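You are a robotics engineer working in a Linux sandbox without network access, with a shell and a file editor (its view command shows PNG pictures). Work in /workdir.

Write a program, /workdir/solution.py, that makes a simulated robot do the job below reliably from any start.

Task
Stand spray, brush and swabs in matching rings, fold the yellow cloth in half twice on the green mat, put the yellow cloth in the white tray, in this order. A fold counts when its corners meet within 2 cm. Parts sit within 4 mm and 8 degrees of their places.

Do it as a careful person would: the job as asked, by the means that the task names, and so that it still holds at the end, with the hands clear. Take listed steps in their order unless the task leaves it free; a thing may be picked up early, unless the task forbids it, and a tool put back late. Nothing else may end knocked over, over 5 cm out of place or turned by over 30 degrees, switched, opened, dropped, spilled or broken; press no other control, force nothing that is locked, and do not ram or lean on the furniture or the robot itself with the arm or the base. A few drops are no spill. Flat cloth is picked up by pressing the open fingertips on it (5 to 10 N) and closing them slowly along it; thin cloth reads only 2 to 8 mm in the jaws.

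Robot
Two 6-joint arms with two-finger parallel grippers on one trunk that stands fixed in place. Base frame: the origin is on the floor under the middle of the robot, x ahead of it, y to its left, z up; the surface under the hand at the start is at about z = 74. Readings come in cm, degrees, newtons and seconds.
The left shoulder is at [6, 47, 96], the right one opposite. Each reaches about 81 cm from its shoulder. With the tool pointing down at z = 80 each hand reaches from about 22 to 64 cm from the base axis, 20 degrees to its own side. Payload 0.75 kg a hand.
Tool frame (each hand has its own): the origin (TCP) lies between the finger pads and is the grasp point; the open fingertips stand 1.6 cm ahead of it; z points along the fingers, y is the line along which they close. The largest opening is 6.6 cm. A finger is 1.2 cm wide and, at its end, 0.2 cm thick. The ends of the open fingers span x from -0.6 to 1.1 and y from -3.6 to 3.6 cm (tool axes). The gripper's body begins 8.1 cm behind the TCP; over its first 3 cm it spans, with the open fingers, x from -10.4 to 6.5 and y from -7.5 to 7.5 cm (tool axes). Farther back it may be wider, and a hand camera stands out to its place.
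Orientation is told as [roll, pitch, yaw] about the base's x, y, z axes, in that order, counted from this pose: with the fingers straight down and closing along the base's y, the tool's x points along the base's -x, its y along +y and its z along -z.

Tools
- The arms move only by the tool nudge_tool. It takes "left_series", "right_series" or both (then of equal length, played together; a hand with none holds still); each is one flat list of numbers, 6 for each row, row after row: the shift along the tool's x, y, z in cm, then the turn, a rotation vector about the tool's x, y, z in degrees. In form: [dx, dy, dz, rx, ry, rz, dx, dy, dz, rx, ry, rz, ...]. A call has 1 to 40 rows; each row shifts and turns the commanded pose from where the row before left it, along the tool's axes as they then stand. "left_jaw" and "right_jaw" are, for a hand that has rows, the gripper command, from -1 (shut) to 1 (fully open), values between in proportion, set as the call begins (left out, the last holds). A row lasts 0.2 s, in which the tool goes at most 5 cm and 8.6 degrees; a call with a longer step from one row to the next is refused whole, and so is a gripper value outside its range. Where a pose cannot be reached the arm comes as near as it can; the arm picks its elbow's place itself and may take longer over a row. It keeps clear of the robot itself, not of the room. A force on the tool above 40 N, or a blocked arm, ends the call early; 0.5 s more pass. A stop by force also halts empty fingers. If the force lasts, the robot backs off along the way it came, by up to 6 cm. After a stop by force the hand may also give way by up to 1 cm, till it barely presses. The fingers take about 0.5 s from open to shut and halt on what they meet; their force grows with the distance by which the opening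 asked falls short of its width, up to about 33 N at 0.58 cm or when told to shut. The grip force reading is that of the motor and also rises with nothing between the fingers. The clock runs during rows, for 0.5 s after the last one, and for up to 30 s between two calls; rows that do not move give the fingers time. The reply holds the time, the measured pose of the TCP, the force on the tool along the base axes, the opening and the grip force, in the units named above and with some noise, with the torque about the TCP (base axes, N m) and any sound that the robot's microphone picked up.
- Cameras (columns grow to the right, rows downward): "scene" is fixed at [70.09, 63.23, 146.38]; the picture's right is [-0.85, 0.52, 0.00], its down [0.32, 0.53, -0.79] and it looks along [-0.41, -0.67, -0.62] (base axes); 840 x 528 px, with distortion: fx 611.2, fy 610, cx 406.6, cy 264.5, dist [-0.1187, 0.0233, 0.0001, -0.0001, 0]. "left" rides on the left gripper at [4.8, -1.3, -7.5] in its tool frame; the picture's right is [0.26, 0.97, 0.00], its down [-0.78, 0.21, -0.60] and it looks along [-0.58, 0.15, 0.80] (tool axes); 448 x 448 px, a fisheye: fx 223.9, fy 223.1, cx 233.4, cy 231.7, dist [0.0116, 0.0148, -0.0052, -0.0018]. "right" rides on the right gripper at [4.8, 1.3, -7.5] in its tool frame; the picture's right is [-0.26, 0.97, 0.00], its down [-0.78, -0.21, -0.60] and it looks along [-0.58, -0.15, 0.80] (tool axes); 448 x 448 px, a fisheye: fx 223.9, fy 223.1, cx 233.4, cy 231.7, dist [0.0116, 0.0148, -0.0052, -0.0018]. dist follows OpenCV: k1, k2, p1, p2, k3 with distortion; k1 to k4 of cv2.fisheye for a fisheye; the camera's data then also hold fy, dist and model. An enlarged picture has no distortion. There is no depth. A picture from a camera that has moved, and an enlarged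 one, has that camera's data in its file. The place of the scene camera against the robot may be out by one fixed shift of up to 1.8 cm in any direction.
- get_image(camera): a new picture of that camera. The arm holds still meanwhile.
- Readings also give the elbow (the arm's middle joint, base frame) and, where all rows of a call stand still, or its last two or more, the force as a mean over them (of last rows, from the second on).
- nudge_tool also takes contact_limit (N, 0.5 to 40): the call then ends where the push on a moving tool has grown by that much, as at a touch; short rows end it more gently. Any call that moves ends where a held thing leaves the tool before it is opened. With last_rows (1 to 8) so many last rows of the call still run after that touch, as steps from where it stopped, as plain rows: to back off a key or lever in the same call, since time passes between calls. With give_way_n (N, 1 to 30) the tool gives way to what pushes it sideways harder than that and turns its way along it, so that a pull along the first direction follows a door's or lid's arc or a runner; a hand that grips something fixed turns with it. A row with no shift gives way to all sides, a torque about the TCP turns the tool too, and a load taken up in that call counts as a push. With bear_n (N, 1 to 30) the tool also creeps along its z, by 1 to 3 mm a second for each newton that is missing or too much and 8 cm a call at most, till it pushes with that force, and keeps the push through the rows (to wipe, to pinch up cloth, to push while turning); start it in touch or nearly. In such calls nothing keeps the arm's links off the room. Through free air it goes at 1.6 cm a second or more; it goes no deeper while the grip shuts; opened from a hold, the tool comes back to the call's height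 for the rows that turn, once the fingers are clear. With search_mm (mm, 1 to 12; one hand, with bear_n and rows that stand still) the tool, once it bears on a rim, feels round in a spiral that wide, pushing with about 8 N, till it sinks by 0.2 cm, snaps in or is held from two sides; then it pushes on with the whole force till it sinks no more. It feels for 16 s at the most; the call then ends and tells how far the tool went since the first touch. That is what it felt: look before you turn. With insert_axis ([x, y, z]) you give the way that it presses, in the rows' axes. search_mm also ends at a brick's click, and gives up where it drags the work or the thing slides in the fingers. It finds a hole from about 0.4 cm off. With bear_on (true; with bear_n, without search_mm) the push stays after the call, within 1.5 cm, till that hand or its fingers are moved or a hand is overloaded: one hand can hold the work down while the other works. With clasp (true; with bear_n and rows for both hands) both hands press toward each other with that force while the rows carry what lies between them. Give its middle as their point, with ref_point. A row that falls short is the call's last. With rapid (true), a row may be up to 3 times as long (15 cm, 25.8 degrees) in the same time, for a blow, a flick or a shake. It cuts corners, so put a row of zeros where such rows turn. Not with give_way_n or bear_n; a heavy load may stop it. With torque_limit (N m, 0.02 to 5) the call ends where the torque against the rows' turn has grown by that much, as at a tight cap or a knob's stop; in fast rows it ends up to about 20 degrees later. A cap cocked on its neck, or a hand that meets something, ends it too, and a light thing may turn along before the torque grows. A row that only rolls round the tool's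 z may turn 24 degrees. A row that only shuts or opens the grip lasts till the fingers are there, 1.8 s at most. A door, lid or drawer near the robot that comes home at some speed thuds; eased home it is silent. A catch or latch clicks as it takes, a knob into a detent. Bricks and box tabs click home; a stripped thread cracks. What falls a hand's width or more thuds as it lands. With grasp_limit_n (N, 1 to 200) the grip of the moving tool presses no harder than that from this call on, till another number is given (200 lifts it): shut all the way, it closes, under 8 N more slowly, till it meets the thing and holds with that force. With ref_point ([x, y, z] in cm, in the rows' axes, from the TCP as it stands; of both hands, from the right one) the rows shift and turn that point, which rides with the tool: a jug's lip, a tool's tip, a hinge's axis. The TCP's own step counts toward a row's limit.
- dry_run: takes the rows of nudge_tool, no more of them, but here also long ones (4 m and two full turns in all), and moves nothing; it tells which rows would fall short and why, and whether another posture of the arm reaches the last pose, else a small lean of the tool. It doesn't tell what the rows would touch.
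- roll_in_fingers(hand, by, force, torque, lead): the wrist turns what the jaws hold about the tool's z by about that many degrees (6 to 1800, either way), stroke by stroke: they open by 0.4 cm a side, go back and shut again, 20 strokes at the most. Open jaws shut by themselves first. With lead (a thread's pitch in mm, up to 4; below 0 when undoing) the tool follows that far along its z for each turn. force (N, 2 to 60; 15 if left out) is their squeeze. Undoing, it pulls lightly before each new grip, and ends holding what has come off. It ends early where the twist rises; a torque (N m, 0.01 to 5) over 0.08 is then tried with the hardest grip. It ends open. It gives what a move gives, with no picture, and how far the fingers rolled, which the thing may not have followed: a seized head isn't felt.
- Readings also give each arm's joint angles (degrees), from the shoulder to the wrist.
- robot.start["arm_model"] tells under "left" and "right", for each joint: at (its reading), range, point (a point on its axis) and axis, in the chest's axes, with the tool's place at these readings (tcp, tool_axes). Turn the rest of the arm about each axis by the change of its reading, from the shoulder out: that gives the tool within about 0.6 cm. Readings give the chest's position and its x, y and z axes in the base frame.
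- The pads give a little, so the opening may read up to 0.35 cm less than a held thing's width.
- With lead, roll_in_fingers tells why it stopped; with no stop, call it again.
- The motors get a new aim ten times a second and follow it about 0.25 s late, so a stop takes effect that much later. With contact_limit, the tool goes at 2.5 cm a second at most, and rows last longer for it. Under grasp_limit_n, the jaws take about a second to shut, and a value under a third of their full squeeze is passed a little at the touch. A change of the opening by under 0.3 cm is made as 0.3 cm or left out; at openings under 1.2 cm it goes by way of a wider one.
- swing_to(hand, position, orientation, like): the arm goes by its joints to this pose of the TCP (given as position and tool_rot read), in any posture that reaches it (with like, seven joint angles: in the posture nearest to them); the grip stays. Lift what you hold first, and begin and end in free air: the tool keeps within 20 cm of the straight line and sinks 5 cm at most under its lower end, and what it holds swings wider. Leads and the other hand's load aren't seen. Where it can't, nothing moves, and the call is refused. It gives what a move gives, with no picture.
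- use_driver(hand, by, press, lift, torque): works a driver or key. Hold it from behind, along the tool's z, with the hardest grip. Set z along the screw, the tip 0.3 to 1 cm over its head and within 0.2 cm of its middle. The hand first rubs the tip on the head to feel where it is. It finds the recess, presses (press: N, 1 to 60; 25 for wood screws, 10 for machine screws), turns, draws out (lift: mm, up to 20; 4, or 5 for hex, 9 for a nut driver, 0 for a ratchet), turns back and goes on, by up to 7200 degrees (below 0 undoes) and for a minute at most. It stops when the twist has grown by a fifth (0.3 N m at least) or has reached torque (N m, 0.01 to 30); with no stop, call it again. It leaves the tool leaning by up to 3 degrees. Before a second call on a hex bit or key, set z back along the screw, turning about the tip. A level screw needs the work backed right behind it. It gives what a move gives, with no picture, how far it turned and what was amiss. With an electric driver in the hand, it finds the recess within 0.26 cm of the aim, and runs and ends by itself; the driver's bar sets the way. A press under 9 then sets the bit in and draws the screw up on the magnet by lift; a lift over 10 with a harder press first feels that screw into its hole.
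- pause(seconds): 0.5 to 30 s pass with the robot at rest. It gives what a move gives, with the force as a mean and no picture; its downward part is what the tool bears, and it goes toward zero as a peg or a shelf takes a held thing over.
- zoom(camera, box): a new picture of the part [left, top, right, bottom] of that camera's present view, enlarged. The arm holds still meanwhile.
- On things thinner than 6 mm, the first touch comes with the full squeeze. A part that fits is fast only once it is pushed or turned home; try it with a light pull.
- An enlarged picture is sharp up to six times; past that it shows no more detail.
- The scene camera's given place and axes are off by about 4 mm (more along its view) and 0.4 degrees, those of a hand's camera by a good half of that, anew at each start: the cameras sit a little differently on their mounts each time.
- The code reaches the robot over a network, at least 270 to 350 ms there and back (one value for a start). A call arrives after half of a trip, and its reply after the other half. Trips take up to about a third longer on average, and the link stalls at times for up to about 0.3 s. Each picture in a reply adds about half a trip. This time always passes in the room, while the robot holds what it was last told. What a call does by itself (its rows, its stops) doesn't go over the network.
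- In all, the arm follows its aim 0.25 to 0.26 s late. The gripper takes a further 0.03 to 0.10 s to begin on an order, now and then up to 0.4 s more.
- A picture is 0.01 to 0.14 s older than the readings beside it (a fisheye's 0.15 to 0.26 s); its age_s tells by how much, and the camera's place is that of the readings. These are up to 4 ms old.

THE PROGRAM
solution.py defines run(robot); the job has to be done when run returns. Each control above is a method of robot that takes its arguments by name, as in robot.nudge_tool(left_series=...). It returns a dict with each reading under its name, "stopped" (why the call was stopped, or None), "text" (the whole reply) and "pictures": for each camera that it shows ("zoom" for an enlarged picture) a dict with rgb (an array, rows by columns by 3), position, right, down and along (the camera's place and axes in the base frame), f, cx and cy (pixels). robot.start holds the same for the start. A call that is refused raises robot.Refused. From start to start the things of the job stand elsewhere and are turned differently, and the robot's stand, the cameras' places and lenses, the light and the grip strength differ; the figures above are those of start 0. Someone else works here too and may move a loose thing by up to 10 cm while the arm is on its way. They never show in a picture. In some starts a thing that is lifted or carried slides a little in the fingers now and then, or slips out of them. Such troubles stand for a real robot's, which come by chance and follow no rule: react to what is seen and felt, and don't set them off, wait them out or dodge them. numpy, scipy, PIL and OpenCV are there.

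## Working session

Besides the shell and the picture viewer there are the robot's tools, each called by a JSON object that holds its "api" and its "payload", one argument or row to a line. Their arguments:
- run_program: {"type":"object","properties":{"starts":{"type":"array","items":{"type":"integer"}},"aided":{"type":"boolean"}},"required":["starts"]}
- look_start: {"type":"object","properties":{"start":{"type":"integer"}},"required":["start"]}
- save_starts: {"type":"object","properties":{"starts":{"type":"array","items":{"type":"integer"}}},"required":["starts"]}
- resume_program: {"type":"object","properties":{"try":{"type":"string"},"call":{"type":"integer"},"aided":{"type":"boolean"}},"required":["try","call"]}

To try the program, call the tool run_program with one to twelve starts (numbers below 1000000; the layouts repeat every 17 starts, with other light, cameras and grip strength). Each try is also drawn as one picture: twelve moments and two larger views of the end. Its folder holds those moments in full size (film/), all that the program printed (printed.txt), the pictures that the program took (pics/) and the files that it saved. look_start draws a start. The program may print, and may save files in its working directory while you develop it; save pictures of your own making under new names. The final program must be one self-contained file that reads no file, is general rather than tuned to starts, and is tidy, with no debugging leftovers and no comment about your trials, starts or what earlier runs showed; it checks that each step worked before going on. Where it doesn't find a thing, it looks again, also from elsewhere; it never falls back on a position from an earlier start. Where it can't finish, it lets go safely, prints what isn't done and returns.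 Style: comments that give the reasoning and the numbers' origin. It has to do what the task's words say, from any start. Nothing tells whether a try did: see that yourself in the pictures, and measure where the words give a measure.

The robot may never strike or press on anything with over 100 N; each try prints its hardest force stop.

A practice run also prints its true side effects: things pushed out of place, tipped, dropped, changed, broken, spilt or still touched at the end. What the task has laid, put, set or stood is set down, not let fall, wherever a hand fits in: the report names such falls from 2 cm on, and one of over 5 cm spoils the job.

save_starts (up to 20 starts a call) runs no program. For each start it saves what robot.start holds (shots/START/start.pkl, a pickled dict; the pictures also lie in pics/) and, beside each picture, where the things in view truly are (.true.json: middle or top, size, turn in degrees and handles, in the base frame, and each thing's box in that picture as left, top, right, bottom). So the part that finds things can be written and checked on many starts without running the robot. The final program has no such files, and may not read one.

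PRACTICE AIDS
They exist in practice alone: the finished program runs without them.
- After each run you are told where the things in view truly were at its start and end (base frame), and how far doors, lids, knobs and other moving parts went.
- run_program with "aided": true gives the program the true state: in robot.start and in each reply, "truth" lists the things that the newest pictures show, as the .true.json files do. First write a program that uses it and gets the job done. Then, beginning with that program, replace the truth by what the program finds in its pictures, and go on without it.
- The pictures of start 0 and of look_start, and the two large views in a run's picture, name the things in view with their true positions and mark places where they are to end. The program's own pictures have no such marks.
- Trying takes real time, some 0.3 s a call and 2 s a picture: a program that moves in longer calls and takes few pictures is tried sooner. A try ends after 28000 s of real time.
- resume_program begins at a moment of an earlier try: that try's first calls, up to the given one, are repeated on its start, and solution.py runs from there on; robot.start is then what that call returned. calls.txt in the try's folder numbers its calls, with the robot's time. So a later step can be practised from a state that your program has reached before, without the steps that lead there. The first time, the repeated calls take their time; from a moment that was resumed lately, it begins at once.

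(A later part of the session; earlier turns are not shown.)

```bash
cd /workdir/src; cat f_items.py c_mat.py x_shear.py
```

```text
# ---------------------------------------------------------------- standing an item in its ring

PAD = np.array([0.0, 0.0, 0.6])   # the middle of the pads' flat ends, in the tool frame
SQUEEZE = 25                      # newtons: firm, and under the full 33 that could dent a thin tube


class Stander:
    """Takes one item with the right hand and stands it in its ring."""

    def __init__(self, bench, item):
        self.bench, self.rig, self.hand, self.item = bench, bench.rig, bench.right, item
        self.held = None   # foot and axis in the tool frame

    def run(self):
        for _ in range(6):
            if not self.find() or (self.pick() and self.carry() and self.insert() and self.is_home()):
                self.bench.filled.append(self.item)
                return
        raise Trouble(f"the {self.item.name} could not be stood in the ring")

    def find(self):
        """Look for the item. Returns False if it turns out to stand in its ring."""
        for views in self.bench.overviews(self.bench.beyond_tray()):
            if self.bench.see_tray(views):
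                self.bench.see_items(views)
                if self.item in self.bench.places:
                    return True
                if self.is_home():
                    return False
        raise Trouble(f"the {self.item.name} or the tray was not found")

    def grip_pose(self, foot, axes):
        return foot + UP * self.item.grip - axes @ PAD, axes

    def plan_grip(self, foot):
        """The axes and opening that leave most room round the upright item.

        The tool leans 25 degrees or more in the plane of its pads: that gives reach, keeps the pads along
        the item, lifts the housing over its top and shows its foot to the camera.
        """
        hand, others, radial = self.hand, self.bench.obstacles(self.item), bearing(foot - self.hand.shoulder)
        best = -np.inf, None, None
        for yaw in radial + np.arange(-70, 71, 7):
            for lean in range(25, 55, 3):
                pose = self.grip_pose(foot, tool_axes(yaw, lean))
                if not (hand.reaches(pose) and hand.reaches(raised(pose, 8))):
                    continue
                for play in (1.1, 0.8, 0.5):
                    opening = 2 * (self.item.radius + play)
                    room = min(clearance(p, opening, others) for p in (pose, backed(pose, 2), backed(pose, 5)))
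                    mark = min(room, 1.2) + 0.6 * play - 0.004 * abs(yaw - radial) - 0.015 * lean
                    if mark > best[0]:
                        best = mark, pose[1], opening
                        P_ = np.round([room, yaw, lean, play], 1)  # dbg
        if best[1] is None:
            raise Trouble(f"the {self.item.name} is out of reach")
        P('plan', self.item.name, P_)  # dbg
        return best[1:]

    def pick(self):
        """Close in on the item with a fresh look before each step, since it may have been moved."""
        hand, rig, item = self.hand, self.rig, self.item
        foot = self.bench.places[item][0]
        axes, opening = self.plan_grip(foot)
        self.bench.travel({hand: backed(self.grip_pose(foot, axes), 9)}, jaws={hand: opening})
        for back, reach in ((3.0, 1.2), (0.0, 0.6), (0.0, 0.6)):
            foot, _, fit = fit_item([rig.look(hand)], item, foot, UP, (0.8, 0.8, 0.4), 0.5, reach)
            P('see', item.name, foot, round(fit, 2), TRUE(NAMES[item.name]))  # dbg
            if fit < GOOD_FIT:
                return self.withdraw(opening)
            pose = backed(self.grip_pose(foot, axes), back)
            if length(pose[0] - hand.pose[0]) > 1:
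                rig.move({hand: [pose]}, step=1.5, hold=1)
            elif length(pose[0] - hand.pose[0]) > 0.4:
                # A short step gets lost in the joints' friction; coming down anew lands within 1 mm.
                rig.move({hand: [backed(pose, 2), pose]}, step=1.0, hold=1)
        self.held = self.in_hand(foot, UP)
        rig.stay([hand], 4, jaws={hand: 0}, grasp_limit_n=SQUEEZE)
        SHOW('gripped', hand)  # dbg
        return self.holding() or self.withdraw(opening)

    def holding(self):
        """The pads give, so the opening reads up to 0.35 cm under the item's width."""
        return -0.5 < self.hand.opening - 2 * self.item.radius < 0.3

    def withdraw(self, opening):
        """Open and back out along the fingers, the way they came. Returns False, for a step that failed."""
        self.rig.stay([self.hand], 4, jaws={self.hand: opening})
        pose = self.hand.pose
        self.rig.move({self.hand: [raised(backed(pose, 2), 1), raised(backed(pose, 8), 2)]}, step=1.2)
        return False

    def in_hand(self, foot, axis):
        point, axes = self.hand.pose
        return (foot - point) @ axes, axis @ axes

    def in_world(self, pose=None):
        point, axes = pose or self.hand.pose
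        return point + axes @ self.held[0], axes @ self.held[1]

    def see_held(self):
        """Measure how the item sits in the fingers now; it may have slid or turned in them."""
        item, (foot, axis) = self.item, self.in_world()
        view = self.rig.look(self.hand)
        grip, hinge = foot + axis * item.grip, self.hand.pose[1][:, 1]
        fits = []
        # It can only slide along itself and turn in the plane of the pads.
        for slid, turned in [(0, 0)] + [(s, t) for s in (0, 1, -1, 2) for t in (0, -10, 10, -20, 20)][1:]:
            axis = turn(hinge * turned) @ self.in_world()[1]
            fits.append(fit_item([view], item, grip - axis * (item.grip + slid), axis, (0.4, 0.4, 0.4), 5.0, 0.8))
            if fits[-1][2] > 0.85:
                break
        foot, axis, _ = max(fits, key=lambda fitted: fitted[2])
        close = self.rig.enlarge(self.hand, view, [foot, foot + axis * item.grip], item.radius + 0.4)
        foot, axis, fit = fit_item([close], item, foot, axis, (0.4, 0.4, 0.4), 5.0, 0.4)
        new = self.in_hand(foot, axis); P('held', item.name, len(fits), round(fit, 2), 'change', new[0] - self.held[0], np.degrees(new[1] - self.held[1]), TRUE(NAMES[item.name]))  # dbg
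        if fit > GOOD_FIT:
            self.held = self.in_hand(foot, axis)

    def upright_pose(self, foot, yaw):
        """The pose, at about that yaw, in which the held item stands upright with its foot at a place."""
        axes = tool_axes(yaw, np.degrees(np.arctan2(-self.held[1][0], -self.held[1][2])))
        axes = turn_between(axes @ self.held[1], UP) @ axes
        return foot - axes @ self.held[0], axes

    def plan_release(self, foot):
        """The yaw that leaves most room to stand the held item at a place, open the fingers and leave."""
        hand, item = self.hand, self.item
        others, radial = self.bench.obstacles(item), bearing(foot - hand.shoulder)
        others = others[length((others - foot)[:, :2]) > item.rim + 0.1]

        def mark(yaw):
            pose = self.upright_pose(foot, yaw)
            if not (hand.reaches(pose) and hand.reaches(raised(pose, 9))):
                return -np.inf
            room = min(clearance(p, 2 * item.radius + 1.4, others) for p in (pose, raised(pose, 3), backed(pose, 3)))
            return min(room, 1.5) - 0.01 * abs(yaw - radial)

        return max(radial + np.arange(-70, 71, 5), key=mark)

    def carry(self):
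        """Bring the item over its ring, no higher than the things on the way ask for."""
        hand, item, ring = self.hand, self.item, self.bench.tray.ring(self.item)
        self.yaw, others = self.plan_release(ring), self.bench.obstacles(item)
        near = cKDTree(others)
        for height in (6.5, 9.0, 10.5, 13.5):   # over the rings, the swabs, the brush and the spray
            start = raised(hand.pose, TABLE + height - self.in_world()[0][2])
            end = self.upright_pose(at_height(ring, TABLE + height), self.yaw)
            way = [blend(start, end, share) for share in np.linspace(0, 1, 15)]
            if all(clearance(pose, hand.opening, others) > 1.5
                   and near.query(item.surface(*self.in_world(pose)))[0].min() > 1.5 for pose in way):
                break
        P('carry', height, round(self.yaw))  # dbg
        self.rig.move({hand: [start, end]}, step=1.8, hold=1)
        return self.holding()

    def see_ring(self):
        """The foot of the held item's ring, or None. The whole tray places it within 1 mm, a close look finer."""
        def unblocked(view):
            view.block(self.item.surface(*self.in_world()), margin=0.01 * view.f[0])
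            return view

        views = [unblocked(self.rig.look(self.hand))]
        if not self.bench.see_tray(views):
            return None
        ring = self.bench.tray.ring(self.item)
        close = self.rig.enlarge(self.hand, views[0], [ring, ring + UP * RING_HEIGHT], self.item.rim + 0.6)
        x, fit = fit_edges([unblocked(close)], lambda x, view: self.item.ring_outline(ring + x, view.eye),
                           (0.15, 0.15, 0.05), 0.3)
        P('  ring', ring, x, round(fit, 2))  # dbg
        return ring + x if fit > GOOD_FIT else ring

    def lower(self, foot, heights, step, **options):
        """Take the upright item's foot through some heights over a place; returns how far it stays above."""
        self.rig.move({self.hand: [self.upright_pose(foot + UP * h, self.yaw) for h in heights]},
                      step=step, hold=1, **options)
        return self.in_world()[0][2] - foot[2] - heights[-1]

    def insert(self):
        """Lower the item into its ring and let go.

        The ring leaves 0.75 mm of play, and the bevel of the item's foot finds it from 2 mm off. The hand's
        camera sees both, so its own error drops out. A foot that lands on the rim stays behind its aim; it
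        is lifted, measured again and tried beside.
        """
        bench, item = self.bench, self.item
        for offset in [np.zeros(3)] * 2 + [heading(angle) * 0.17 for angle in (0, 180, 90, 270, 45, 225)]:
            if not self.holding():
                return False
            self.see_held()
            ring = self.see_ring()
            if ring is None:
                # The tray has been moved: look from higher up, and go there.
                self.lower(self.in_world()[0], [TABLE + 13.5 - self.in_world()[0][2]], 1.8)
                if bench.see_tray([self.rig.look(self.hand), self.rig.look()]):
                    self.carry()
                continue
            self.lower(ring + offset, [max(self.in_world()[0][2] - ring[2], RING_HEIGHT + 2), RING_HEIGHT + 1.2], 0.8)
            ring = self.see_ring()
            if ring is None:
                continue
            behind = self.lower(ring + offset, [RING_HEIGHT + 0.7, RING_HEIGHT - 0.7], 0.25, pressing=True)
            P('ENTER', item.name, offset[:2], self.in_world()[0] - ring, LOG.calls[-1]['right']['F'])  # dbg
            if behind < 0.45 and self.lower(ring, [1.2], 0.4, pressing=True) < 0.6:
                # If it sits high in the fingers, these stop over the rim and it slides down the last millimetres.
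                tips = self.hand.pose[0] + finger_corners(self.hand.opening, 1) @ self.hand.pose[1].T
                lowest = max(RING_HEIGHT + 0.15 + self.in_world()[0][2] - tips[:, 2].min(), -0.2)
                behind = self.lower(ring, [lowest], 0.4, pressing=True)
                P('HOME', self.in_world()[0] - ring, LOG.calls[-1]['right']['F'])  # dbg
                if behind + lowest < 1.2:
                    self.rig.ease([self.hand])
                    self.withdraw(2 * item.radius + 1.4)
                    return True
            self.lower(ring, [RING_HEIGHT + 2.4], 0.6)
        raise Trouble(f"the {item.name} would not go into its ring")

    def is_home(self):
        """Whether the item shows over its ring. From 30 degrees above the table, the ring can't pass for it."""
        hand, item, ring = self.hand, self.item, self.bench.tray.ring(self.item)
        yaw, (colour, height) = bearing(ring - hand.shoulder), item.telltale
        self.bench.travel({hand: (at_height(ring, TABLE + 12) - heading(yaw) * 14, tool_axes(yaw, 30))},
                          jaws={hand: FULL_OPENING})
        # A patch on its front, wide enough for the hand's error in this other posture.
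        patch = np.array([ring - heading(yaw) * item.radius + heading(yaw + 90) * side + UP * (height + rise)
                          for side in np.linspace(-1, 1, 5) for rise in (-0.5, 0, 0.5)])
        share = coloured([self.rig.look(hand)], colour, patch).mean()
        P('RESULT', self.item.name, round(share, 2), TRUE(NAMES[self.item.name]), TRUE('white tray'))  # dbg
        return share > 0.15   # an item in its ring fills 0.3 of it and more


# ---------------------------------------------------------------- the mat as a landmark

def border(view, matches, weights):
    """The border of one colour's area to a fraction of a pixel: pixels, outward normals, colours within and beyond.

    The weights on red, green and blue make a measure that is high on that colour and low on its neighbours.
    """
    area = matches(cv2.GaussianBlur(view.rgb, (0, 0), 1.0)).astype(np.uint8)
    area = cv2.morphologyEx(area, cv2.MORPH_OPEN, np.ones((3, 3), np.uint8))
    contours = [c[:, 0] for c in cv2.findContours(area, cv2.RETR_LIST, cv2.CHAIN_APPROX_NONE)[0] if len(c) > 30]
    pixels = np.concatenate(contours + [np.zeros((1, 2))])[::2]
    soft = cv2.GaussianBlur(area.astype(np.float32), (0, 0), 2)
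    normals = -unit(view.sample(np.dstack([cv2.Sobel(soft, -1, 1, 0), cv2.Sobel(soft, -1, 0, 1)]), pixels))
    steps = np.linspace(-2.5, 3.5, 13)
    profile = view.sample(view.smooth, pixels[:, None] + steps[:, None] * normals[:, None])
    # The edge lies where the measure has fallen half way: the area under its normalised profile.
    chroma = profile @ weights
    high, low = chroma[:, :2].mean(1), chroma[:, -2:].mean(1)
    share = np.clip((chroma - low[:, None]) / np.maximum(high - low, 1)[:, None], 0, 1)
    offset = steps[0] + (share[:, 1:] + share[:, :-1]).sum(1) * (steps[1] - steps[0]) / 2
    keep = (high - low > 0.55 * high) & ((pixels > 5) & (pixels < view.size - 6)).all(1)
    return ((pixels + offset[:, None] * normals)[keep], normals[keep],
            profile[keep, :2].mean(1), profile[keep, -2:].mean(1))


def mat_border(view):
    """Where the green meets the grey table. A darker neighbour is a finger or an arm in front of the mat."""
    pixels, normals, within, beyond = border(view, is_green, np.array([-1.0, 1.0, 0.0]))
    keep = (beyond.max(1) > 0.7 * within.max(1)) & (hsv(beyond)[1] < 0.25)
    return pixels[keep], normals[keep]


def on_level(view, pixels, normals, z):
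    """Border pixels and their normals, laid on a level."""
    points = view.on_level(pixels, z)
    return points, unit(np.cross(UP, view.on_level(pixels + normals[:, ::-1] * [-1, 1], z) - points))


class Mat:
    def __init__(self, middle, yaw):
        self.middle, self.yaw = at_height(middle, MAT_TOP), yaw

    def outline(self):
        steps = np.arange(-MAT_SIZE / 2, MAT_SIZE / 2, 0.1)[:, None]
        normals = [heading(self.yaw + 90 * k) for k in range(4)]
        points = [self.middle + n * MAT_SIZE / 2 + steps * np.cross(UP, n) for n in normals]
        return np.concatenate(points), np.repeat(normals, len(steps), 0)

    def holds(self, points, margin=0.0):
        local = (points - self.middle) @ turn(UP * self.yaw)
        return np.abs(local[..., :2]).max(-1) < MAT_SIZE / 2 + margin


def find_mat(view):
    """The square of the mat's size on which most of the green border lies, or None."""
    points, normals = on_level(view, *mat_border(view), MAT_TOP)
    near = length(points[:, :2]) < 110   # no farther than the arms could work
    points, normals = points[near], normals[near]
    best, most = None, 60
    for yaw in np.arange(-45, 45, 0.5):
        middle, support = np.zeros(3), []
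        for axis in (heading(yaw), heading(yaw + 90)):
            facing = normals @ axis
            votes = (points @ axis - np.sign(facing) * MAT_SIZE / 2)[np.abs(facing) > 0.95]
            if len(votes) < 15:
                break
            # Opposite edges may disagree by 1 cm, as the camera's given height is off by up to 2 cm.
            apart = np.abs(votes[:, None] - votes)
            agree = votes[apart[np.argmax((apart < 1.5).sum(1))] < 1.5]
            middle += axis * agree.mean()
            support.append(np.exp(-(apart / 0.3) ** 2).sum() ** 0.5)
        if len(support) == 2 and sum(support) > most:
            best, most = Mat(middle, yaw), sum(support)
    return best


def register(view, mat, about, spread):
    """The shift and turn (about a point) that lay the mat's border in a view on its known outline.

    spread: how far the camera may be off, in cm and degrees. Also returns the number of points that fit.
    """
    pixels, normals = mat_border(view)
    rays, outward = view.rays(pixels), view.rays(pixels + normals)
    rays, outward = rays[rays[:, 2] < -0.15], outward[rays[:, 2] < -0.15]
    if len(rays) < 30:
        return np.zeros(3), np.eye(3), 0
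    points, lines = mat.outline()
    tree, prior, error = cKDTree(points), np.diag(np.repeat(spread, 3) ** -2.0), np.zeros(6)
    # Each round trusts only points within so many pixels of their line: wide first, then narrow.
    for scale in (25, 15, 10, 6, 4, 2.5, 1.5, 1, 1, 1):
        rotation = turn(error[3:])
        arm = rotation @ (view.eye - about)
        eye, ray, beside = about + arm + error[:3], rays @ rotation.T, outward @ rotation.T
        slant = np.maximum(-ray[:, 2], 0.03)
        apart, nearest = tree.query(eye + ray * ((eye[2] - MAT_TOP) / slant)[:, None])
        sight, normal = points[nearest] - eye, lines[nearest]
        # The miss is the ray's angle to the plane through the eye and the outline's tangent.
        plane = unit(np.cross(np.cross(UP, normal), sight))
        plane *= np.sign((plane * normal).sum(1))[:, None]
        distance = length(sight)[:, None]
        miss = (plane * ray).sum(1) * view.f[0]
        slopes = view.f[0] * np.c_[plane / distance, np.radians(np.cross(ray, plane) + np.cross(arm, plane) / distance)]
        same_side = (unit(beside - ray) * plane).sum(1) > 0.7
        close = apart < 3 * scale * distance[:, 0] / view.f[0] / slant + 0.1
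        weights = same_side * close / (1 + (miss / scale) ** 2) ** 2
        weighted = slopes.T * weights / (2 * scale) ** 2
        error -= np.linalg.solve(weighted @ slopes + prior, weighted @ miss + prior @ error)
    return error[:3], turn(error[3:]), int((weights > 0.25).sum())


V = dict(bias=(0, 0), look=0, aim=1.2, roll=-12)
def run(robot):
    robot = LOG.wrap(robot)
    bench = Bench(robot); f = Folder(bench); rig = bench.rig
    try:
        bench.survey()
        bench.tray = Tray(np.array([51.9, bench.mat.middle[1] - 33.2, TRAY_FLOOR]), 0, list(ITEMS))
        f.first_fold()
        sheet, views = f.see(2)
        a, b = sheet.left, sheet.away
        def show(tag):
            c = CORNERS(rig); M = np.array([a, b])
            P(tag, 'L', (M @ (c[3] - c[0])).round(1), 'R', (M @ (c[2] - c[1])).round(1), 'c0', (M @ (c[0] - c0[0])).round(1), 'c1', (M @ (c[1] - c0[1])).round(1))
        c0 = CORNERS(rig); show('SH0')
        kind = VAR % 4
        for rep in range(2):
            L, R = sheet.corners[3] - (a + b) * 3, sheet.corners[2] + (a - b) * 3
            if kind == 0: f.drag(rig.left, at_height(L, MAT_TOP + 0.4), a * 1.0)
            if kind == 1: f.drag(rig.left, at_height(L, MAT_TOP + 0.4), a * 2.0)
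            if kind == 2: f.drag(rig.left, at_height(L - b * 5, MAT_TOP + 0.4), a * 1.0)
            if kind == 3:
                ts = []
                for hand, spot in ((rig.left, L), (rig.right, R)):
                    radial = bearing(spot - hand.shoulder)
                    ts.append(Touch(hand, at_height(spot, MAT_TOP + 0.4), heading(radial + 90), radial, leans=range(10, 45, 2)))
                f.hover(ts, 0); f.press(ts, 0, 4)
                goal = {t: t.point + a * 1.2 for t in ts}
                for _ in range(2):
                    rig.push({t.hand: level(goal[t] - t.point) for t in ts}, 3, **bearing_down(ts, 4))
                for t in ts: t.spot = t.point
                f.lift(ts, 3)
            show('SH%d' % kind)
    except Exception:
        import traceback; P('Error', traceback.format_exc()[-900:].replace('\n', ' '))
    LOG.save()
```

```bash
cd /workdir/src; cat d_solids.py; cat ../dev/c.sh; ls ../dev
```

```text
# ---------------------------------------------------------------- round things and their rings

class Item:
    """A round thing that goes into the ring of its colour. All sizes are measured on the things."""

    def __init__(self, name, colour, radius, body, crown, height, grip, slot, telltale):
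        self.name, self.colour = name, colour
        self.radius, self.body = radius, body       # the coloured cylinder
        self.crown, self.height = crown, height     # radius and top of the cap, bristles or swab heads
        self.grip = grip                            # where the fingers take it, from its foot
        self.slot = slot                            # its ring's place, left of the middle ring
        self.telltale = telltale                    # colour and height of a part that shows well over the ring
        self.bore, self.rim = radius + 0.075, radius + 0.405

    def outline(self, foot, axis, eye):
        """The edges of the coloured cylinder: (colour, points, outward normals)."""
        edge = limb(foot, axis, self.radius, eye)
        bevel = 0.15
        foot_seen = (eye - foot) @ axis < 0
        span = (edge, 360 - edge) if foot_seen else (-edge, edge)
        points, normals = arc(foot + axis * bevel, axis, self.radius - bevel, eye, *span, 18)
        return [(self.colour, *flanks(foot, axis, self.radius, 0.3, self.body - 0.3, eye, 16)),
                (self.colour, points + bevel * normals, normals)]

    def outline_over_ring(self, foot, eye):
        return [(self.colour, *flanks(foot, UP, self.radius, RING_HEIGHT + 0.6, self.body - 0.2, eye, 12))]

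    def ring_outline(self, foot, eye, filled=False):
        """The ring against the tray, and its lit top face against its shaded walls."""
        edge, top = limb(foot, UP, self.rim, eye), foot + UP * RING_HEIGHT
        near = [(self.colour, *flanks(foot, UP, self.rim, 0.3, RING_HEIGHT - 0.3, eye, 7)),
                (self.colour, *arc(foot, UP, self.rim, eye, -edge, edge, 16)),
                ("white", *arc(top, UP, self.rim, eye, -edge, edge, 16))]
        if filled:
            return near + self.outline_over_ring(foot, eye)
        bore, outward = arc(top, UP, self.bore, eye, 0, 350, 36)
        return near + [(self.colour, *arc(top, UP, self.rim, eye, edge, 360 - edge, 16)), ("white", bore, -outward)]

    def surface(self, foot, axis):
        return np.r_[tube(foot, axis, self.radius, 0, self.body), tube(foot, axis, self.crown, self.body, self.height)]


# The grip leaves the fingertips over the ring when the thing is home, and lies over its centre of mass.
ITEMS = (Item("spray", "blue", 1.6, 7.8, 1.0, 11.2, 6.0, 6.6, ("blue", 7.2)),
         Item("brush", "red", 1.1, 5.3, 0.95, 8.5, 4.9, 0.0, ("black", 7.7)),
         Item("swabs", "black", 1.4, 6.7, 1.25, 8.0, 5.2, -6.2, ("black", 5.8)))
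RING_HEIGHT = 3.0
TRAY_FLOOR, TRAY_RIM = TABLE + 0.4, TABLE + 2.4
TRAY_SIZE, WALL, WELL_SIZE = np.array([25.9, 20.6]), 0.33, 19.9
# From the tray's middle, along it and to its left: the middle ring, and the middle of the well for the cloth.
RING_FROM_MIDDLE, WELL_FROM_MIDDLE = np.array([10.1, -0.2, 0]), np.array([-2.7, 0, 0])


def limb(foot, axis, radius, eye):
    """The angle, from the side that faces the eye, at which a cylinder turns out of sight."""
    return np.degrees(np.arccos(min(radius / length(np.cross(eye - foot, axis)), 0.99)))


def spokes(axis, first, angles):
    angles = np.radians(angles)[:, None]
    return np.cos(angles) * first + np.sin(angles) * np.cross(axis, first)


def arc(middle, axis, radius, eye, start, end, count):
    """Points of a circle, with the outward normals of the planes in which the eye sees it there."""
    radial = spokes(axis, across(axis, eye - middle), np.linspace(start, end, count))
    points = middle + radius * radial
    normals = unit(np.cross(np.cross(axis, radial), points - eye))
    return points, normals * np.sign((normals * radial).sum(1))[:, None]


def flanks(foot, axis, radius, low, high, eye, count):
    edge = limb(foot, axis, radius, eye)
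    normals = np.repeat(spokes(axis, across(axis, eye - foot), [-edge, edge]), count, 0)
    return foot + radius * normals + np.tile(np.linspace(low, high, count), 2)[:, None] * axis, normals


def tube(foot, axis, radius, low, high):
    radial = spokes(axis, across(axis, np.array([0.48, 0.6, 0.64])), np.arange(0, 360, 30))
    levels = np.linspace(low, high, int((high - low) / 0.7) + 2)
    return (foot + radius * radial + levels[:, None, None] * axis).reshape(-1, 3)


# Weights on red, green and blue that make the step from a grey ground to each colour about 1, once it is
# divided by the brightness. "white" is for a lit face beside a shaded one.
TINTS = {"blue": np.array([-3.0, 0, 3.0]), "red": np.array([2.2, -2.2, 0]), "black": -np.ones(3), "white": np.ones(3)}


def brightness(colours):
    return colours.sum(-1) + 40   # the 40 keeps the grain of dark pixels down


def tint(colours, colour):
    return -np.log(brightness(colours)) if colour == "black" else colours @ TINTS[colour] / brightness(colours)


def contrast(views, outline):
    """How well an outline that may be 3 mm off parts its colour from the ground: 0 to about 1."""
    total, count = 0.0, 10.0   # an outline that is hardly seen gets no high mark
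    for view in views:
        for colour, points, normals in outline(view.eye):
            if colour != "white":
                inside, outside = view.colours(points - 0.35 * normals), view.colours(points + 0.35 * normals)
                step = tint(inside, colour) - tint(outside, colour)
                seen = view.shows(points + 0.35 * normals)
                total += np.clip(step / 0.5, -0.5, 1)[seen].sum()
                count += seen.sum()
    return total / count


def coloured(views, colour, points):
    """Which points show a colour in some view."""
    found = np.zeros(points.shape[:-1], bool)
    for view in views:
        colours = view.colours(points)
        if colour == "black":   # no hue to go by: it is what is much darker than most of the picture
            match = brightness(colours) < 0.58 * np.median(brightness(view.smooth[view.blocked == 0]))
        else:
            match = tint(colours, colour) > 0.5
        found |= match & view.shows(points)
    return found


def table_grid(middle, half, step):
    steps = np.arange(-half, half + 1e-6, step)
    return at_height(middle, TABLE) + np.stack(np.meshgrid(steps, steps, [0.0]), -1).reshape(-1, 3)


def nearest_edges(view, colour, points, normals, reach):
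    """How far along its normal each point's edge lies, whether there is one, and the picture's grain in cm."""
    pixel = length(points - view.eye).mean() / view.f[0]
    half, span = max(1.2 * pixel, reach / 8), max(reach, 2.5 * pixel)
    offsets = np.linspace(-span, span, 25)
    inside, outside = (view.colours(points[:, None] + (offsets + side * half)[:, None] * normals[:, None])
                       for side in (-1, 1))
    # From afar only a step toward the right colour counts. Close by, any sharp step does: gloss washes
    # the colour out at a cylinder's sides, and a thing in its ring has the same colour on both.
    steps = (inside - outside) @ TINTS[colour] if reach > 0.2 else 2.5 * length(inside - outside)
    steps /= brightness(inside.mean(1))[:, None]
    peak = np.argmax(steps * (1 - 0.35 * (offsets / span) ** 2), 1)
    height = steps[np.arange(len(points)), peak]
    mass = np.clip(steps - 0.6 * height[:, None], 0, None) + 1e-9
    mass *= np.abs(offsets - offsets[peak][:, None]) < 1.5 * half
    return mass @ offsets / mass.sum(1), (height > 0.1) & (peak > 0) & (peak < 24), pixel


def fit_edges(views, outline, spread, reach=1.0):
    """Least squares fit of outline(x, view) to the edges in some views, from x = 0 give or take `spread`.

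    Returns x and the share of the visible outline that then lies on an edge.
    """
    x, prior = np.zeros(len(spread)), np.diag(np.array(spread, float) ** -2)
    for limit in np.r_[np.geomspace(reach, 0.15, 5), 0.1, 0.1]:
        slopes, misses, weights, fits = [], [], [], []
        for view in views:
            varied = [outline(x + 1e-3 * step, view) for step in np.eye(len(x))]
            for part, (colour, points, normals) in enumerate(outline(x, view)):
                miss, found, pixel = nearest_edges(view, colour, points, normals, limit)
                seen = view.shows(points)
                noise = np.hypot(0.8 * pixel, 0.015)
                scale = max(limit / 4, noise)
                slopes.append(np.stack([((other[part][1] - points) * normals).sum(1) / 1e-3 for other in varied], 1))
                misses.append(miss)
                weights.append((found & seen) / (1 + (miss / scale) ** 2) ** 2 / noise ** 2)
                fits.append((found & (np.abs(miss) < 1.5 * scale))[seen])
                LOG.edges(view, points, seen, found & (np.abs(miss) < 1.5 * scale), limit == reach and part == 0 and view is views[0])  # dbg
        slopes, misses, weights, fits = map(np.concatenate, (slopes, misses, weights, fits))
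        x = x + np.linalg.solve(slopes.T * weights @ slopes + prior, slopes.T @ (weights * misses) - prior @ x)
    LOG.draw(slopes.T * weights @ slopes + prior)  # dbg
    return x, fits.sum() / max(len(fits), 20)


def fit_item(views, item, foot, axis, spread, lean, reach=1.0):
    """An item's foot and axis near a guess, and how well they fit. It leans about the place of the grip."""
    first = across(axis, np.array([0.48, 0.6, 0.64]))
    sideways = np.array([first, np.cross(axis, first)])

    def place(x):
        leant = unit(axis + np.radians(x[3:]) @ sideways)
        return foot + x[:3] + item.grip * (axis - leant), leant

    x, fit = fit_edges(views, lambda x, view: item.outline(*place(x), view.eye), [*spread, lean, lean], reach)
    return *place(x), fit


class Tray:
    """The tray, placed by the foot of its middle ring and the bearing from its well to its rings."""

    def __init__(self, foot, yaw, filled):
        self.foot, self.yaw, self.filled = foot, yaw, filled   # filled: the items that stand in it
        self.middle = foot - turn(UP * yaw) @ RING_FROM_MIDDLE
        self.well = self.middle + turn(UP * yaw) @ WELL_FROM_MIDDLE

    def ring(self, item):
        return self.foot + heading(self.yaw + 90) * item.slot

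    def holds(self, points, margin=0.0):
        local = (points - self.middle) @ turn(UP * self.yaw)
        return (np.abs(local[..., :2]) < TRAY_SIZE / 2 + margin).all(-1)

    def surface(self):
        return np.concatenate([tube(self.ring(item), UP, item.rim, 2, RING_HEIGHT) for item in ITEMS]
                              + [item.surface(self.ring(item), UP) for item in self.filled])

    def walls(self):
        """Both edges of the walls' tops, which are lit even where the rings stand in deep shade."""
        (long, wide), points, normals = (TRAY_SIZE - WALL) / 2, [], []
        divider = WELL_FROM_MIDDLE[0] + (WELL_SIZE + WALL) / 2
        for angle, distance, half in ((0, long, wide), (0, divider, wide), (180, long, wide),
                                      (90, wide, long), (270, wide, long)):
            normal = heading(self.yaw + angle)
            line = np.outer(np.linspace(1 - half, half - 1, 14), np.cross(UP, normal))
            for side in (1, -1):
                points.append(at_height(self.middle, TRAY_RIM) + normal * (distance + side * WALL / 2) + line)
                normals.append(np.tile(normal * side, (14, 1)))
        return "white", np.concatenate(points), np.concatenate(normals)

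    def outline(self, eye):
        return [part for item in ITEMS for part in item.ring_outline(self.ring(item), eye, item in self.filled)]

    def fitted(self, view, about):
        """The tray as a hand's camera shows it near this guess, and how well it fits.

        It lies flat on the table, so what it seems to float or slant is the hand's own error: the shift and
        turn about a point that take this error out are returned too.
        """
        def varied(x):
            return Tray(self.foot + [x[0], x[1], 0], self.yaw + x[2], self.filled), UP * x[3], turn([x[4], x[5], 0])

        def outline(x, view):
            tray, shift, rotation = varied(x)
            return [(colour, about + (points - about - shift) @ rotation, normals)
                    for colour, points, normals in tray.outline(view.eye) + [tray.walls()]]

        x, fit = fit_edges([view], outline, [1.0, 1.0, 4.0, 0.4, 1.5, 1.5], 1.0)
        return *varied(x), fit


def find_tray(views, grid, filled):
    """The tray from its blue and its red ring, which nothing else matches as a pair; or None."""
    def best_rings(item):
        feet = grid + UP * (TRAY_FLOOR - TABLE)
        wall = tube(np.zeros(3), UP, (item.bore + item.rim) / 2, RING_HEIGHT, RING_HEIGHT)[:12]
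        feet = feet[coloured(views, item.colour, feet + UP * 2.2)]
        feet = feet[coloured(views, item.colour, feet[:, None] + wall).mean(1) > 0.4]
        marks = [contrast(views, lambda eye: item.ring_outline(foot, eye, item in filled)) for foot in feet]
        return feet[np.argsort(marks)[::-1][:25]]

    blue, red = ITEMS[:2]
    reds, blues = best_rings(red), best_rings(blue)
    trays = [Tray(r, bearing(b - r) - 90, filled) for r in reds for b in blues
             if abs(length(b - r) - blue.slot) < 0.4]
    marks = [contrast(views, tray.outline) for tray in trays]
    P('tray marks', len(reds), len(blues), len(trays), np.max(marks, initial=0))  # dbg
    return trays[np.argmax(marks)] if trays and max(marks) > 0.3 else None


def find_standing(views, item, grid):
    """The best place on the grid for an upright item, and its mark."""
    feet = grid[coloured(views, item.colour, grid + UP * 1.5)]
    feet = feet[coloured(views, item.colour, feet[:, None] + np.outer([0.3, 3.0, item.body - 0.6], UP)).sum(1) >= 2]
    marks = [contrast(views, lambda eye: item.outline(foot, UP, eye)) for foot in feet]
    return (feet[np.argmax(marks)], max(marks)) if marks else (None, 0.0)


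# ---------------------------------------------------------------- room for the gripper

# Lower and upper corners in the tool frame: the fingers' rail, the wrist, and the housing and the
# camera that stand out on either side (the camera is taken on both sides of the middle).
GRIPPER_BOXES = np.array([[[-3.2, -7.7, -12.0], [3.2, 7.7, -8.1]], [[-4.0, -4.0, -24.0], [4.0, 4.0, -12.0]],
                          [[-10.8, -2.6, -14.0], [-3.0, 2.6, -8.1]], [[3.0, -2.8, -10.0], [6.5, 2.8, -6.5]]])


def clearance(pose, opening, points):
    """The least distance from the gripper to some points."""
    local = (points - pose[0]) @ pose[1]
    x, y, z = np.abs(local[:, 0]), np.abs(local[:, 1]) - opening / 2, local[:, 2]
    width = np.clip((TIP - z) / 5.1, 0, 1)   # the wedge of finger_corners
    beyond = np.c_[x - 0.6 - 2.1 * width, np.maximum(-y, y - 0.3 - 2.4 * width), np.maximum(z - TIP, -8.1 - z)]
    boxes = np.maximum(GRIPPER_BOXES[:, :1] - local, local - GRIPPER_BOXES[:, 1:])
    outside = np.concatenate([beyond[None], boxes])
    return (length(np.maximum(outside, 0)) + np.minimum(outside.max(-1), 0)).min()


def backed(pose, distance):
    return pose[0] - distance * pose[1][:, 2], pose[1]


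def raised(pose, height):
    return pose[0] + UP * height, pose[1]


#!/bin/bash
# usage: c.sh RUN regex [width] -- one line per start
for d in $(ls -d /workdir/runs/$1_start* | sort -t t -k3 -n); do echo "$(basename $d | sed 's/.*start//'): $(grep -E "$2" $d/out.txt | sed -E "s/^#[0-9]+ t=[0-9]+ +//; s/'//g; s/  +/ /g; s/\[ /[/g; s/ \]/]/g; s/np.float64//g; s/left/L/g; s/right/R/g; s/([0-9])\. /\1 /g; s/([0-9])\.\]/\1]/g; s/(^|[ [-])0\./\1./g; ${4:-}" | cut -c1-${3:-170} | tr '\n' '|')"; done
c.sh
cam.py
e1.py
e2.py
e3.py
e4.py
e5.py
e6.py
e7.py
f.sh
fit.py
g.sh
kv.py
lib0.py
lib1.py
lv.py
mk.sh
mont.py
ortho.py
rs.py
t1.py
t10.py
t11.py
t12.py
t13.py
t2.py
t3.py
t4.py
t5.py
t6.py
t7.py
t8.py
t9.py
v.sh
w1.py
w2.py
w3.py
```

```bash
cd /workdir; dev/c.sh 045 'stance|touch|NIP|UNSEEN|LAID|SH0' 75 "s/stance/s/; s/touch/t/" | cut -c1-620
```

```text
0: s L 1.3 28.6 0|s R 1.3 3.1 0|s L 1.3 28.5 0|s R 1.3 3.0 0|t L 0 [.08 -.18 -.48] [-4.4, 2.7, 12.7]|t R 0 [.03 .05 -.11] [-7.6, -7.4, 10.9]|NIP [.27, .23]|LAID [.27, .23]|SH0 L [-.8 -.3] R [-.7 .1] c0 [0 0] c1 [0 0]|t L 0 [-.02 .06 -.38] [-4.0, 2.9, 7.3]|SH0 L [.4 -.7] R [.5 1.3] c0 [0 0] c1 [0 0]|t L 0 [.04 -.16 -.3] [-2.6, 3.3, 8.1]|SH0 L [1.5 -1.2] R [2 3] c0 [0 0] c1 [0 0]|
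20: s L 1.3 29.3 0|s R 1.3 3.7 0|s L 1.3 29.1 0|s R 1.3 3.7 0|t L 0 [-.04 .08 .09] [-3.9, 3.9, 11.8]|t R 0 [.09 -.02 -.2] [-10.0, -8.4, 9.9]|NIP [.27, .27]|LAID [.27, .27]|SH0 L [-.8 -.1] R [-.8 0] c0 [0 0] c1 [0 0]|t L 0 [.09 .05 -.08] [-2.4, 1.7, 8.4]|t L 0 [.03 .11 -.04] [-2.2, 1.0, 7.0]|
36: s L 1.3 29.4 0|s R 1.3 4.1 0|s L 1.3 29.4 0|s R 1.3 3.9 0|t L 0 [.22 -.29 .69] [-5.3, 4.4, 10.4]|t R 0 [.27 .1 -.07] [-8.4, -4.4, 10.9]|NIP [.21, .24]|LAID [.19, .24]|SH0 L [-.7 -.2] R [-.5 .1] c0 [0 0] c1 [0 0]|t L 0 [.15 -.07 .55] [-1.6, .7, 5.4]|t L 0 [.05 -.04 .49] [-.1, .6, 4.5]|
52: s L 1.3 31.1 0|s R 1.3 6.2 0|s L 1.3 31.1 0|s R 1.3 6.1 0|t L 0 [.11 -.11 -.01] [-5.9, 4.9, 10.3]|t R 0 [.01 -.11 .08] [-1.1, -2.4, 10.6]|NIP [.21, .21]|LAID [.21, .21]|SH0 L [-2.3 3.9] R [-2.2 0] c0 [0 0] c1 [0 0]|t L 10 [.07 .2 -.31] [-2.7, .9, 8.8]|t R 10 [.12 .24 -.16] [-2.1, -2.1, 8.0]|t L 10 [-.06 .14 -.21] [-1.6, .8, 5.8]|t R 10 [-.18 .07 -.04] [-2.4, -4.0, 7.3]|
72: s L 1.3 32.0 0|s R 1.3 7.0 0|s L 1.3 32.2 0|s R 1.3 6.8 0|t L 0 [-.03 -0 .04] [-5.6, 5.0, 12.0]|t R 0 [.26 .12 .14] [-6.3, -5.6, 9.7]|NIP [.24, .24]|LAID [.24, .24]|SH0 L [-1 -.2] R [-.9 0] c0 [0 0] c1 [0 0]|t L 0 [.05 .12 -.17] [-1.1, .8, 9.8]|SH0 L [-.1 -.5] R [0 .6] c0 [0 0] c1 [0 0]|t L 0 [-.02 .16 -.14] [-.6, 1.0, 8.1]|SH0 L [1 -1] R [1.2 2.1] c0 [0 0] c1 [0 0]|
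91: s L 1.3 25.7 0|s R 2.5 1.6 0|s L 1.3 25.7 0|s R 2.5 1.4 0|t L 0 [-.16 -.04 -.28] [-4.9, 5.0, 11.7]|t R 0 [.03 -.28 -.66] [-8.4, -6.8, 10.8]|NIP [.22, .22]|LAID [.22, .22]|SH0 L [-.7 .1] R [-.7 .1] c0 [0 0] c1 [0 0]|t L 0 [.07 -.14 -.47] [-2.1, 2.7, 8.6]|t L 0 [.03 .08 -.33] [-2.9, 2.6, 7.4]|
109: s L 1.3 28.5 0|s R 1.3 3.2 0|s L 1.3 28.6 0|s R 1.3 3.2 0|t L 0 [.18 -.14 .13] [-8.9, 4.0, 10.2]|t R 0 [.21 .17 -.14] [-9.2, -8.7, 10.7]|NIP [.17, .2]|LAID [.17, .2]|SH0 L [-1.9 3.5] R [-2 1.7] c0 [0 0] c1 [0 0]|t L 0 [-.11 .08 -.08] [1.2, -.5, 4.7]|t L 0 [.04 .12 -.09] [-.8, .8, 6.4]|
127: s L 1.3 27.2 0|s R 1.3 2.0 0|s L 1.3 27.2 0|s R 1.3 1.9 0|t L 0 [-.16 -.1 -.5] [-4.7, 4.0, 14.7]|t R 0 [-.05 -.22 -.12] [-6.4, -6.7, 11.2]|NIP [.22, .22]|LAID [.22, .22]|SH0 L [-1 -.1] R [-.9 -.1] c0 [0 0] c1 [0 0]|t L 10 [.11 -.01 -.36] [-1.9, .5, 10.0]|t R 10 [.03 -.12 -.17] [-4.8, -4.0, 6.5]|t L 10 [-.11 .03 -.23] [-3.9, 2.3, 7.3]|t R 10 [.03 .15 -.08] [-4.5, -4.8, 7.4]|
```

```bash
cd /workdir; cat src/x_nip.py src/z_cloth.py; cat dev/lv.py; cat runs/045_start52/calls.txt | head -30 | cut -c1-150
```

```text
V = dict(bias=(0, 0), LR=0)
def run(robot):
    global NIP
    robot = LOG.wrap(robot)
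    try:
        NIP = (4.45, 3.7, 5.2)[VAR % 3]
        P('V', NIP); bench = Bench(robot); bench.survey()
        any(bench.see_tray(views) for views in bench.overviews(bench.beyond_tray()))
        F = Folder(bench); rig = bench.rig
        B = (0.3, -0.1, 0.6, 0.1, -0.4, 0.45, 0.9, -0.25)
        for n in range(6):
            V['bias'] = B[(n + VAR // 3 * 2) % 8], B[(n + 1 + VAR // 3 * 2) % 8]
            sheet = F.see(1); C0 = CORNERS(rig, False)
            touches = F.nip(rig.hands, sheet)
            if touches is None: P('none'); continue
            for t in touches:
                hand = t.hand; side = [0, 3] if hand.side > 0 else [1, 2]
                v = bench.locate(hand); C = CORNERS(rig, False); LOG.keep('nipped_' + hand.name, v, point=t.point)
                seen = [outermost(v, sheet.corners[k] - sheet.normals[k][0] * 1.5, sum(sheet.normals[k]), 3.0) for k in side]
                e = None if seen[0] is None or seen[1] is None else round(length(seen[1] - t.point) - length(seen[0] - t.point), 1)
                P('RES', n, hand.name[0], V['bias'][hand.side < 0], 'len %.1f' % length(C0[side[0]] - C0[side[1]]), 'gap', hand.opening, 'e', e, 'drawn', ((C - C0)[side] @ sheet.away).round(1), 'miss %.2f' % t.miss)
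                if n == 0: LOG.image(rig.enlarge(hand, v, [t.point], 4).rgb, 'ridge')
            for t in touches: t.spot = at_height(t.point, MAT_TOP + 0.2)
            rig.move({t.hand: [t.pose(t.spot - UP * 0.2, t.axes)] for t in touches}, step=0.6, pressing=True)
            rig.stay(hands_of(touches), 6, **bearing_down(touches, 6))
            for o in np.arange(1.2, 6.1, 0.8): rig.stay(hands_of(touches), 1, jaws=jaws_of(touches, o), **bearing_down(touches, 6))
            F.lift(touches, 3)
    except Exception as e:
        import traceback; P('TROUBLE', traceback.format_exc()[-700:])
    finally:
        LOG.save()
V = dict(bias=((0.6, 0.6), (0.75, 0.75), (0.9, 0.9), (0.6, 0.6), (1.05, 1.05), (0.75, 1.6))[VAR % 6], d=2.9, stop=3, goal=(-0.35, 0), T=((30, 1.6, 4), (20, 2.0, 4), (12, 2.4, 5))[VAR % 3], HT=7, R=0, LR=1,
         pull=0.8, rise=1.0, ridge=('none', 'roll')[VAR // 2 % 2])
def run(robot):
    robot = LOG.wrap(robot)
    try:
        P('V', *[V[k] for k in ('bias', 'ridge', 'T')]); bench = Bench(robot); bench.survey()
        any(bench.see_tray(views) for views in bench.overviews(bench.beyond_tray()))
        Folder(bench).run()
    except Exception as e:
        import traceback; P('TROUBLE', traceback.format_exc()[-700:])
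    finally:
        LOG.save()
# views of a run, in their true places as the program had them
import json, re, glob, pickle, numpy as np
from PIL import Image
def run_views(G, d, want=lambda p: True):
    L = pickle.load(open(d + '/log.pkl', 'rb'))['pics']
    files = [f for f in sorted(glob.glob(d + '/pics/*.png')) if '/000_' not in f]
    assert len(files) == len(L), (len(files), len(L))
    for f, p in zip(files, L):
        p = dict(p, file=f, zoom='zoom' in f)
        if not want(p): continue
        j = json.load(open(f[:-4] + '.json')); j['rgb'] = np.array(Image.open(f).convert('RGB'))
        v = G['View'](j)
        if p['cam'] == 'scene': v = v.moved(*p['off'], v.eye)
        else:
            v = v.moved(*p['off']); point, axes = p['pose']
            for side in (1, -1):
                c = G['finger_corners'](p['gap'], side)
                ch = (c[:, None, None] + np.linspace(0, 1, 5)[:, None] * (c - c[:, None])[:, :, None]).reshape(-1, 3)
                v.block(point + ch[ch[:, 2] > -6] @ axes.T, margin=0.02 * v.f[0])
            if v.fisheye:
                rays = v.rays(np.dstack(np.meshgrid(*map(np.arange, v.size))))
                v.blocked |= (rays @ v.axes[:, 2] < np.cos(np.radians(61))) | (rays @ axes[:, 2] < 0.1)
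        yield v, p
def lines(d): return [(int(l.split()[0][1:]), l.split(None, 2)[2].strip()) for l in open(d + '/out.txt') if l.startswith('#')]
def vec(s): return np.array([float(x) for x in re.search(r'\[([^\]]*)\]', s).group(1).replace(',', ' ').split()])
1 0.2 s get_image
2 2.9 s nudge_tool
3 3.2 s get_image
4 3.8 s get_image
5 6.3 s nudge_tool
6 6.6 s get_image
7 7.2 s get_image
8 7.7 s get_image
9 13.1 s nudge_tool
10 13.5 s get_image
11 14.0 s get_image
12 18.1 s nudge_tool
13 20.4 s nudge_tool
14 26.6 s nudge_tool
15 28.1 s nudge_tool
16 29.4 s nudge_tool
17 33.6 s nudge_tool
18 35.7 s nudge_tool
19 41.6 s nudge_tool
20 43.3 s nudge_tool
21 45.4 s nudge_tool
22 50.1 s nudge_tool
23 50.4 s get_image
24 51.0 s get_image
25 51.6 s get_image
26 52.2 s get_image
27 52.7 s get_image
28 56.6 s nudge_tool
29 56.9 s get_image
30 57.4 s get_image
```

```bash
cd /workdir; grep -l "RES " runs/04*/out.txt runs/03[5-9]*/out.txt 2>/dev/null | sed 's/_start.*//' | sort | uniq -c; for r in 041 042; do dev/c.sh $r 'RES |V ' 60 "s/RES . //; s/len [0-9.]+ //; s/gap //; s/drawn //; s/ miss.*//" | cut -c1-420; done
```

```text
      9 runs/042
1: V (0.6, .6) none (30, 1.6, 4)|
20: V (0.75, .75) none (20, 2.0, 4)|
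45: V (0.9, .9) roll (12, 2.4, 5)|
53: V (0.6, .6) roll (30, 1.6, 4)|
74: V (1.05, 1.05) none (20, 2.0, 4)|
95: V (0.75, 1.6) none (12, 2.4, 5)|
106: V (0.6, .6) roll (30, 1.6, 4)|
134: V (0.75, .75) roll (20, 2.0, 4)|
152: V (0.9, .9) none (12, 2.4, 5)|
162: V (0.6, .6) none (30, 1.6, 4)|
183: V (1.05, 1.05) roll (20, 2.0, 4)|
192: V (0.75, 1.6) roll (12, 2.4, 5)|
1: V 4.45|l .3 .22 e None [2 -1.5]|r -.1 .29 e None [1.9 -1.2]|l -.1 .22 e .9 [1.4 .4]|r .6 .34 e -1.9 [2 -1.7]|l .6 .82 e None [.8 -1.3]|r .1 .35 e None [-.3 -.6]|l .1 .8 e None [.5 0]|r -.4 .43 e 2.6 [2.8 0]|l -.4 .38 e 2.4 [3.3 .1]|r .45 .27 e -1.7 [.7 -.2]|l .45 .21 e -2.2 [-.1 0]|r .9 .29 e -2.4 [.2 -.8]|
20: V 3.7|l .3 .23 e None [2.3 -1.5]|r -.1 .23 e None [1.9 -1.1]|l -.1 .27 e -.1 [-.2 -.6]|r .6 .23 e None [.8 .1]|l .6 .23 e None [.2 .1]|r .1 .27 e .9 [1.1 -0]|l .1 .27 e None [-.1 0]|r -.4 .23 e None [.5 0]|l -.4 .23 e None [-.3 -.3]|r .45 .27 e None [.9 0]|l .45 .23 e None [-.2 -.8]|r .9 .27 e -.7 [1.5 .1]|
45: V 5.2|l .3 .21 e None [2 -1.3]|r -.1 .27 e 2.2 [2.3 -1.4]|l -.1 .27 e None [.5 -.1]|r .6 .21 e -.7 [.6 0]|l .6 .24 e None [-.1 .1]|r .1 .27 e -.3 [1 -.8]|l .1 .24 e None [0 0]|r -.4 .78 e 1.4 [-.1 0]|l -.4 .27 e .7 [.3 -.6]|r .45 .72 e .4 [1.2 0]|l .45 .24 e None [.7 -.5]|r .9 .24 e None [.2 0]|
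53: V 4.45|l .6 .25 e None [1.8 -1.5]|r .1 .25 e None [1.7 -1.3]|l .1 .25 e None [0 -.3]|r -.4 .27 e None [-.1 -.5]|l -.4 .23 e None [0 -.7]|r .45 .22 e None [.1 -.1]|l .45 .23 e None [0 .2]|r .9 .31 e None [1.1 -1.3]|l .9 .22 e None [-.8 -.1]|r -.25 .41 e 2.3 [2.9 -1.6]|
74: V 3.7|l .6 .2 e None [2.6 -1]|r .1 .23 e None [2 -1.1]|l .1 .2 e 1.1 [1.3 .5]|r -.4 .23 e None [1 -1.1]|l -.4 .2 e .6 [.3 0]|r .45 .23 e None [1.4 0]|l .45 .33 e None [.6 -2]|r .9 .26 e None [1.5 .1]|l .9 .23 e None [.2 0]|r -.25 .23 e .8 [.6 0]|l -.25 .0 e .4 [.2 0]|r .3 .86 e -.3 [1 0]|
95: V 5.2|l .6 .26 e None [1.7 -2]|r .1 .24 e 1.3 [3.3 -2.2]|l .1 .41 e .8 [3 -1.1]|r -.4 .24 e 2.4 [1.7 0]|l -.4 .94 e -1.0 [.2 -1.2]|r .45 .36 e None [.1 0]|l .45 .24 e -1.0 [.4 0]|r .9 .24 e -1.3 [.6 0]|l .9 .32 e -1.9 [.5 0]|r -.25 .36 e 2.4 [2.7 0]|l -.25 .82 e 2.2 [1 0]|r .3 .0 e -1.7 [-.4 0]|
106: V 4.45|l -.4 .21 e None [1.5 -2.3]|r .45 .21 e None [1.9 -1.3]|l .45 .27 e None [.3 0]|r .9 .21 e None [.8 0]|l .9 .21 e None [.3 0]|r -.25 .24 e None [.5 0]|l -.25 .24 e None [-.1 -.3]|r .3 .21 e None [.1 0]|l .3 .27 e None [-0 -.1]|r -.1 .27 e None [.2 0]|l -.1 .21 e None [-.1 0]|r .6 .21 e None [.2 0]|
134: V 3.7|l -.4 .0 e None [.2 -0]|r .45 .26 e None [1.9 -1.3]|l .45 .18 e None [2 -.5]|r .9 .26 e None [.4 -.4]|l .9 .22 e None [0 -.9]|r -.25 .26 e None [0 -.4]|l -.25 .33 e 1.8 [2 .1]|r .3 .22 e None [-.5 -.3]|l .3 .41 e -2.4 [-.1 -1.6]|r -.1 .22 e None [0 -.2]|l -.1 .33 e .5 [.2 1.2]|r .6 .18 e None [-.1 -1.8]|
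152: V 5.2|l -.4 .22 e None [1.6 -2.1]|r .45 .25 e None [1.5 -2]|l .45 .19 e None [.8 -.5]|r .9 .22 e None [-.1 -1.7]|l .9 .22 e None [.2 .2]|r -.25 .31 e .4 [2.1 -2.1]|l -.25 .25 e 3.9 [3.5 0]|r .3 .37 e -.4 [.2 .1]|
```

```bash
cd /workdir; dev/c.sh 044 'lips|DRAG1|NIP' 60 "s/lips //"; dev/c.sh 043 'lips|DRAG1|NIP' 60 "s/lips //"
```

```text
340: NIP [.22, .24]|L [-.1 -1] w 16.3|R [-0 -.9] w 16.2|
376: NIP [.28, .23]|L [-0 -.8] w 16.1|R [-0 -.7] w 16.3|
394: NIP [.24, .21]|L [.1 -.8] w 16.2|R [.1 -.8] w 16.4|
413: NIP [.19, .24]|L [0 -.7] w 16.0|R [.1 -.6] w 16.3|
431: NIP [.28, .23]|L [0 -.7] w 16.1|R [.2 -.6] w 16.4|
449: NIP [.19, .22]|L [.3 -.7] w 16.1|R [.8 -.6] w 16.6|
467: NIP [.25, .28]|L [0 -.9] w 16.2|R [.1 -.8] w 16.2|
486: NIP [.25, .28]|L [.1 -.8] w 16.2|R [.1 -.8] w 16.5|
503: NIP [.24, .26]|L [0 -.9] w 16.0|R [0 -.8] w 16.5|
523: NIP [.0, .27]|NIP [.0]|NIP [.25, .27]|L [-.6 -.8] w 14.7|R [0 -.6] w 16.2|
538: NIP [.22, .0]|NIP [.22]|L [.1 .4] w 16.3|R [3.1 .5] w 18.0|DRAG1 R -4.6|L [.7 -1.9] w 16.3|R [-1.8 -1.7] w 16.7|DRAG1 R 1.4|L [.7 -1.7] w 16.2|R [-.4 -1.4] w 16.3|
541: NIP [.27, .25]|L [0 -.8] w 16.0|R [.1 -.7] w 16.4|
340: 
358: NIP [.24, .27]|L [0 -.7] w 16.2|R [0 -.6] w 16.4|
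376: NIP [.23, .23]|L [-0 -.8] w 16.2|R [.2 -.7] w 16.4|
394: 
412: 
430: 
448: 
466: 
484: 
502: NIP [.21, .24]|L [.1 -1.1] w 16.1|R [-0 -.9] w 16.4|
520: 
538: 
```

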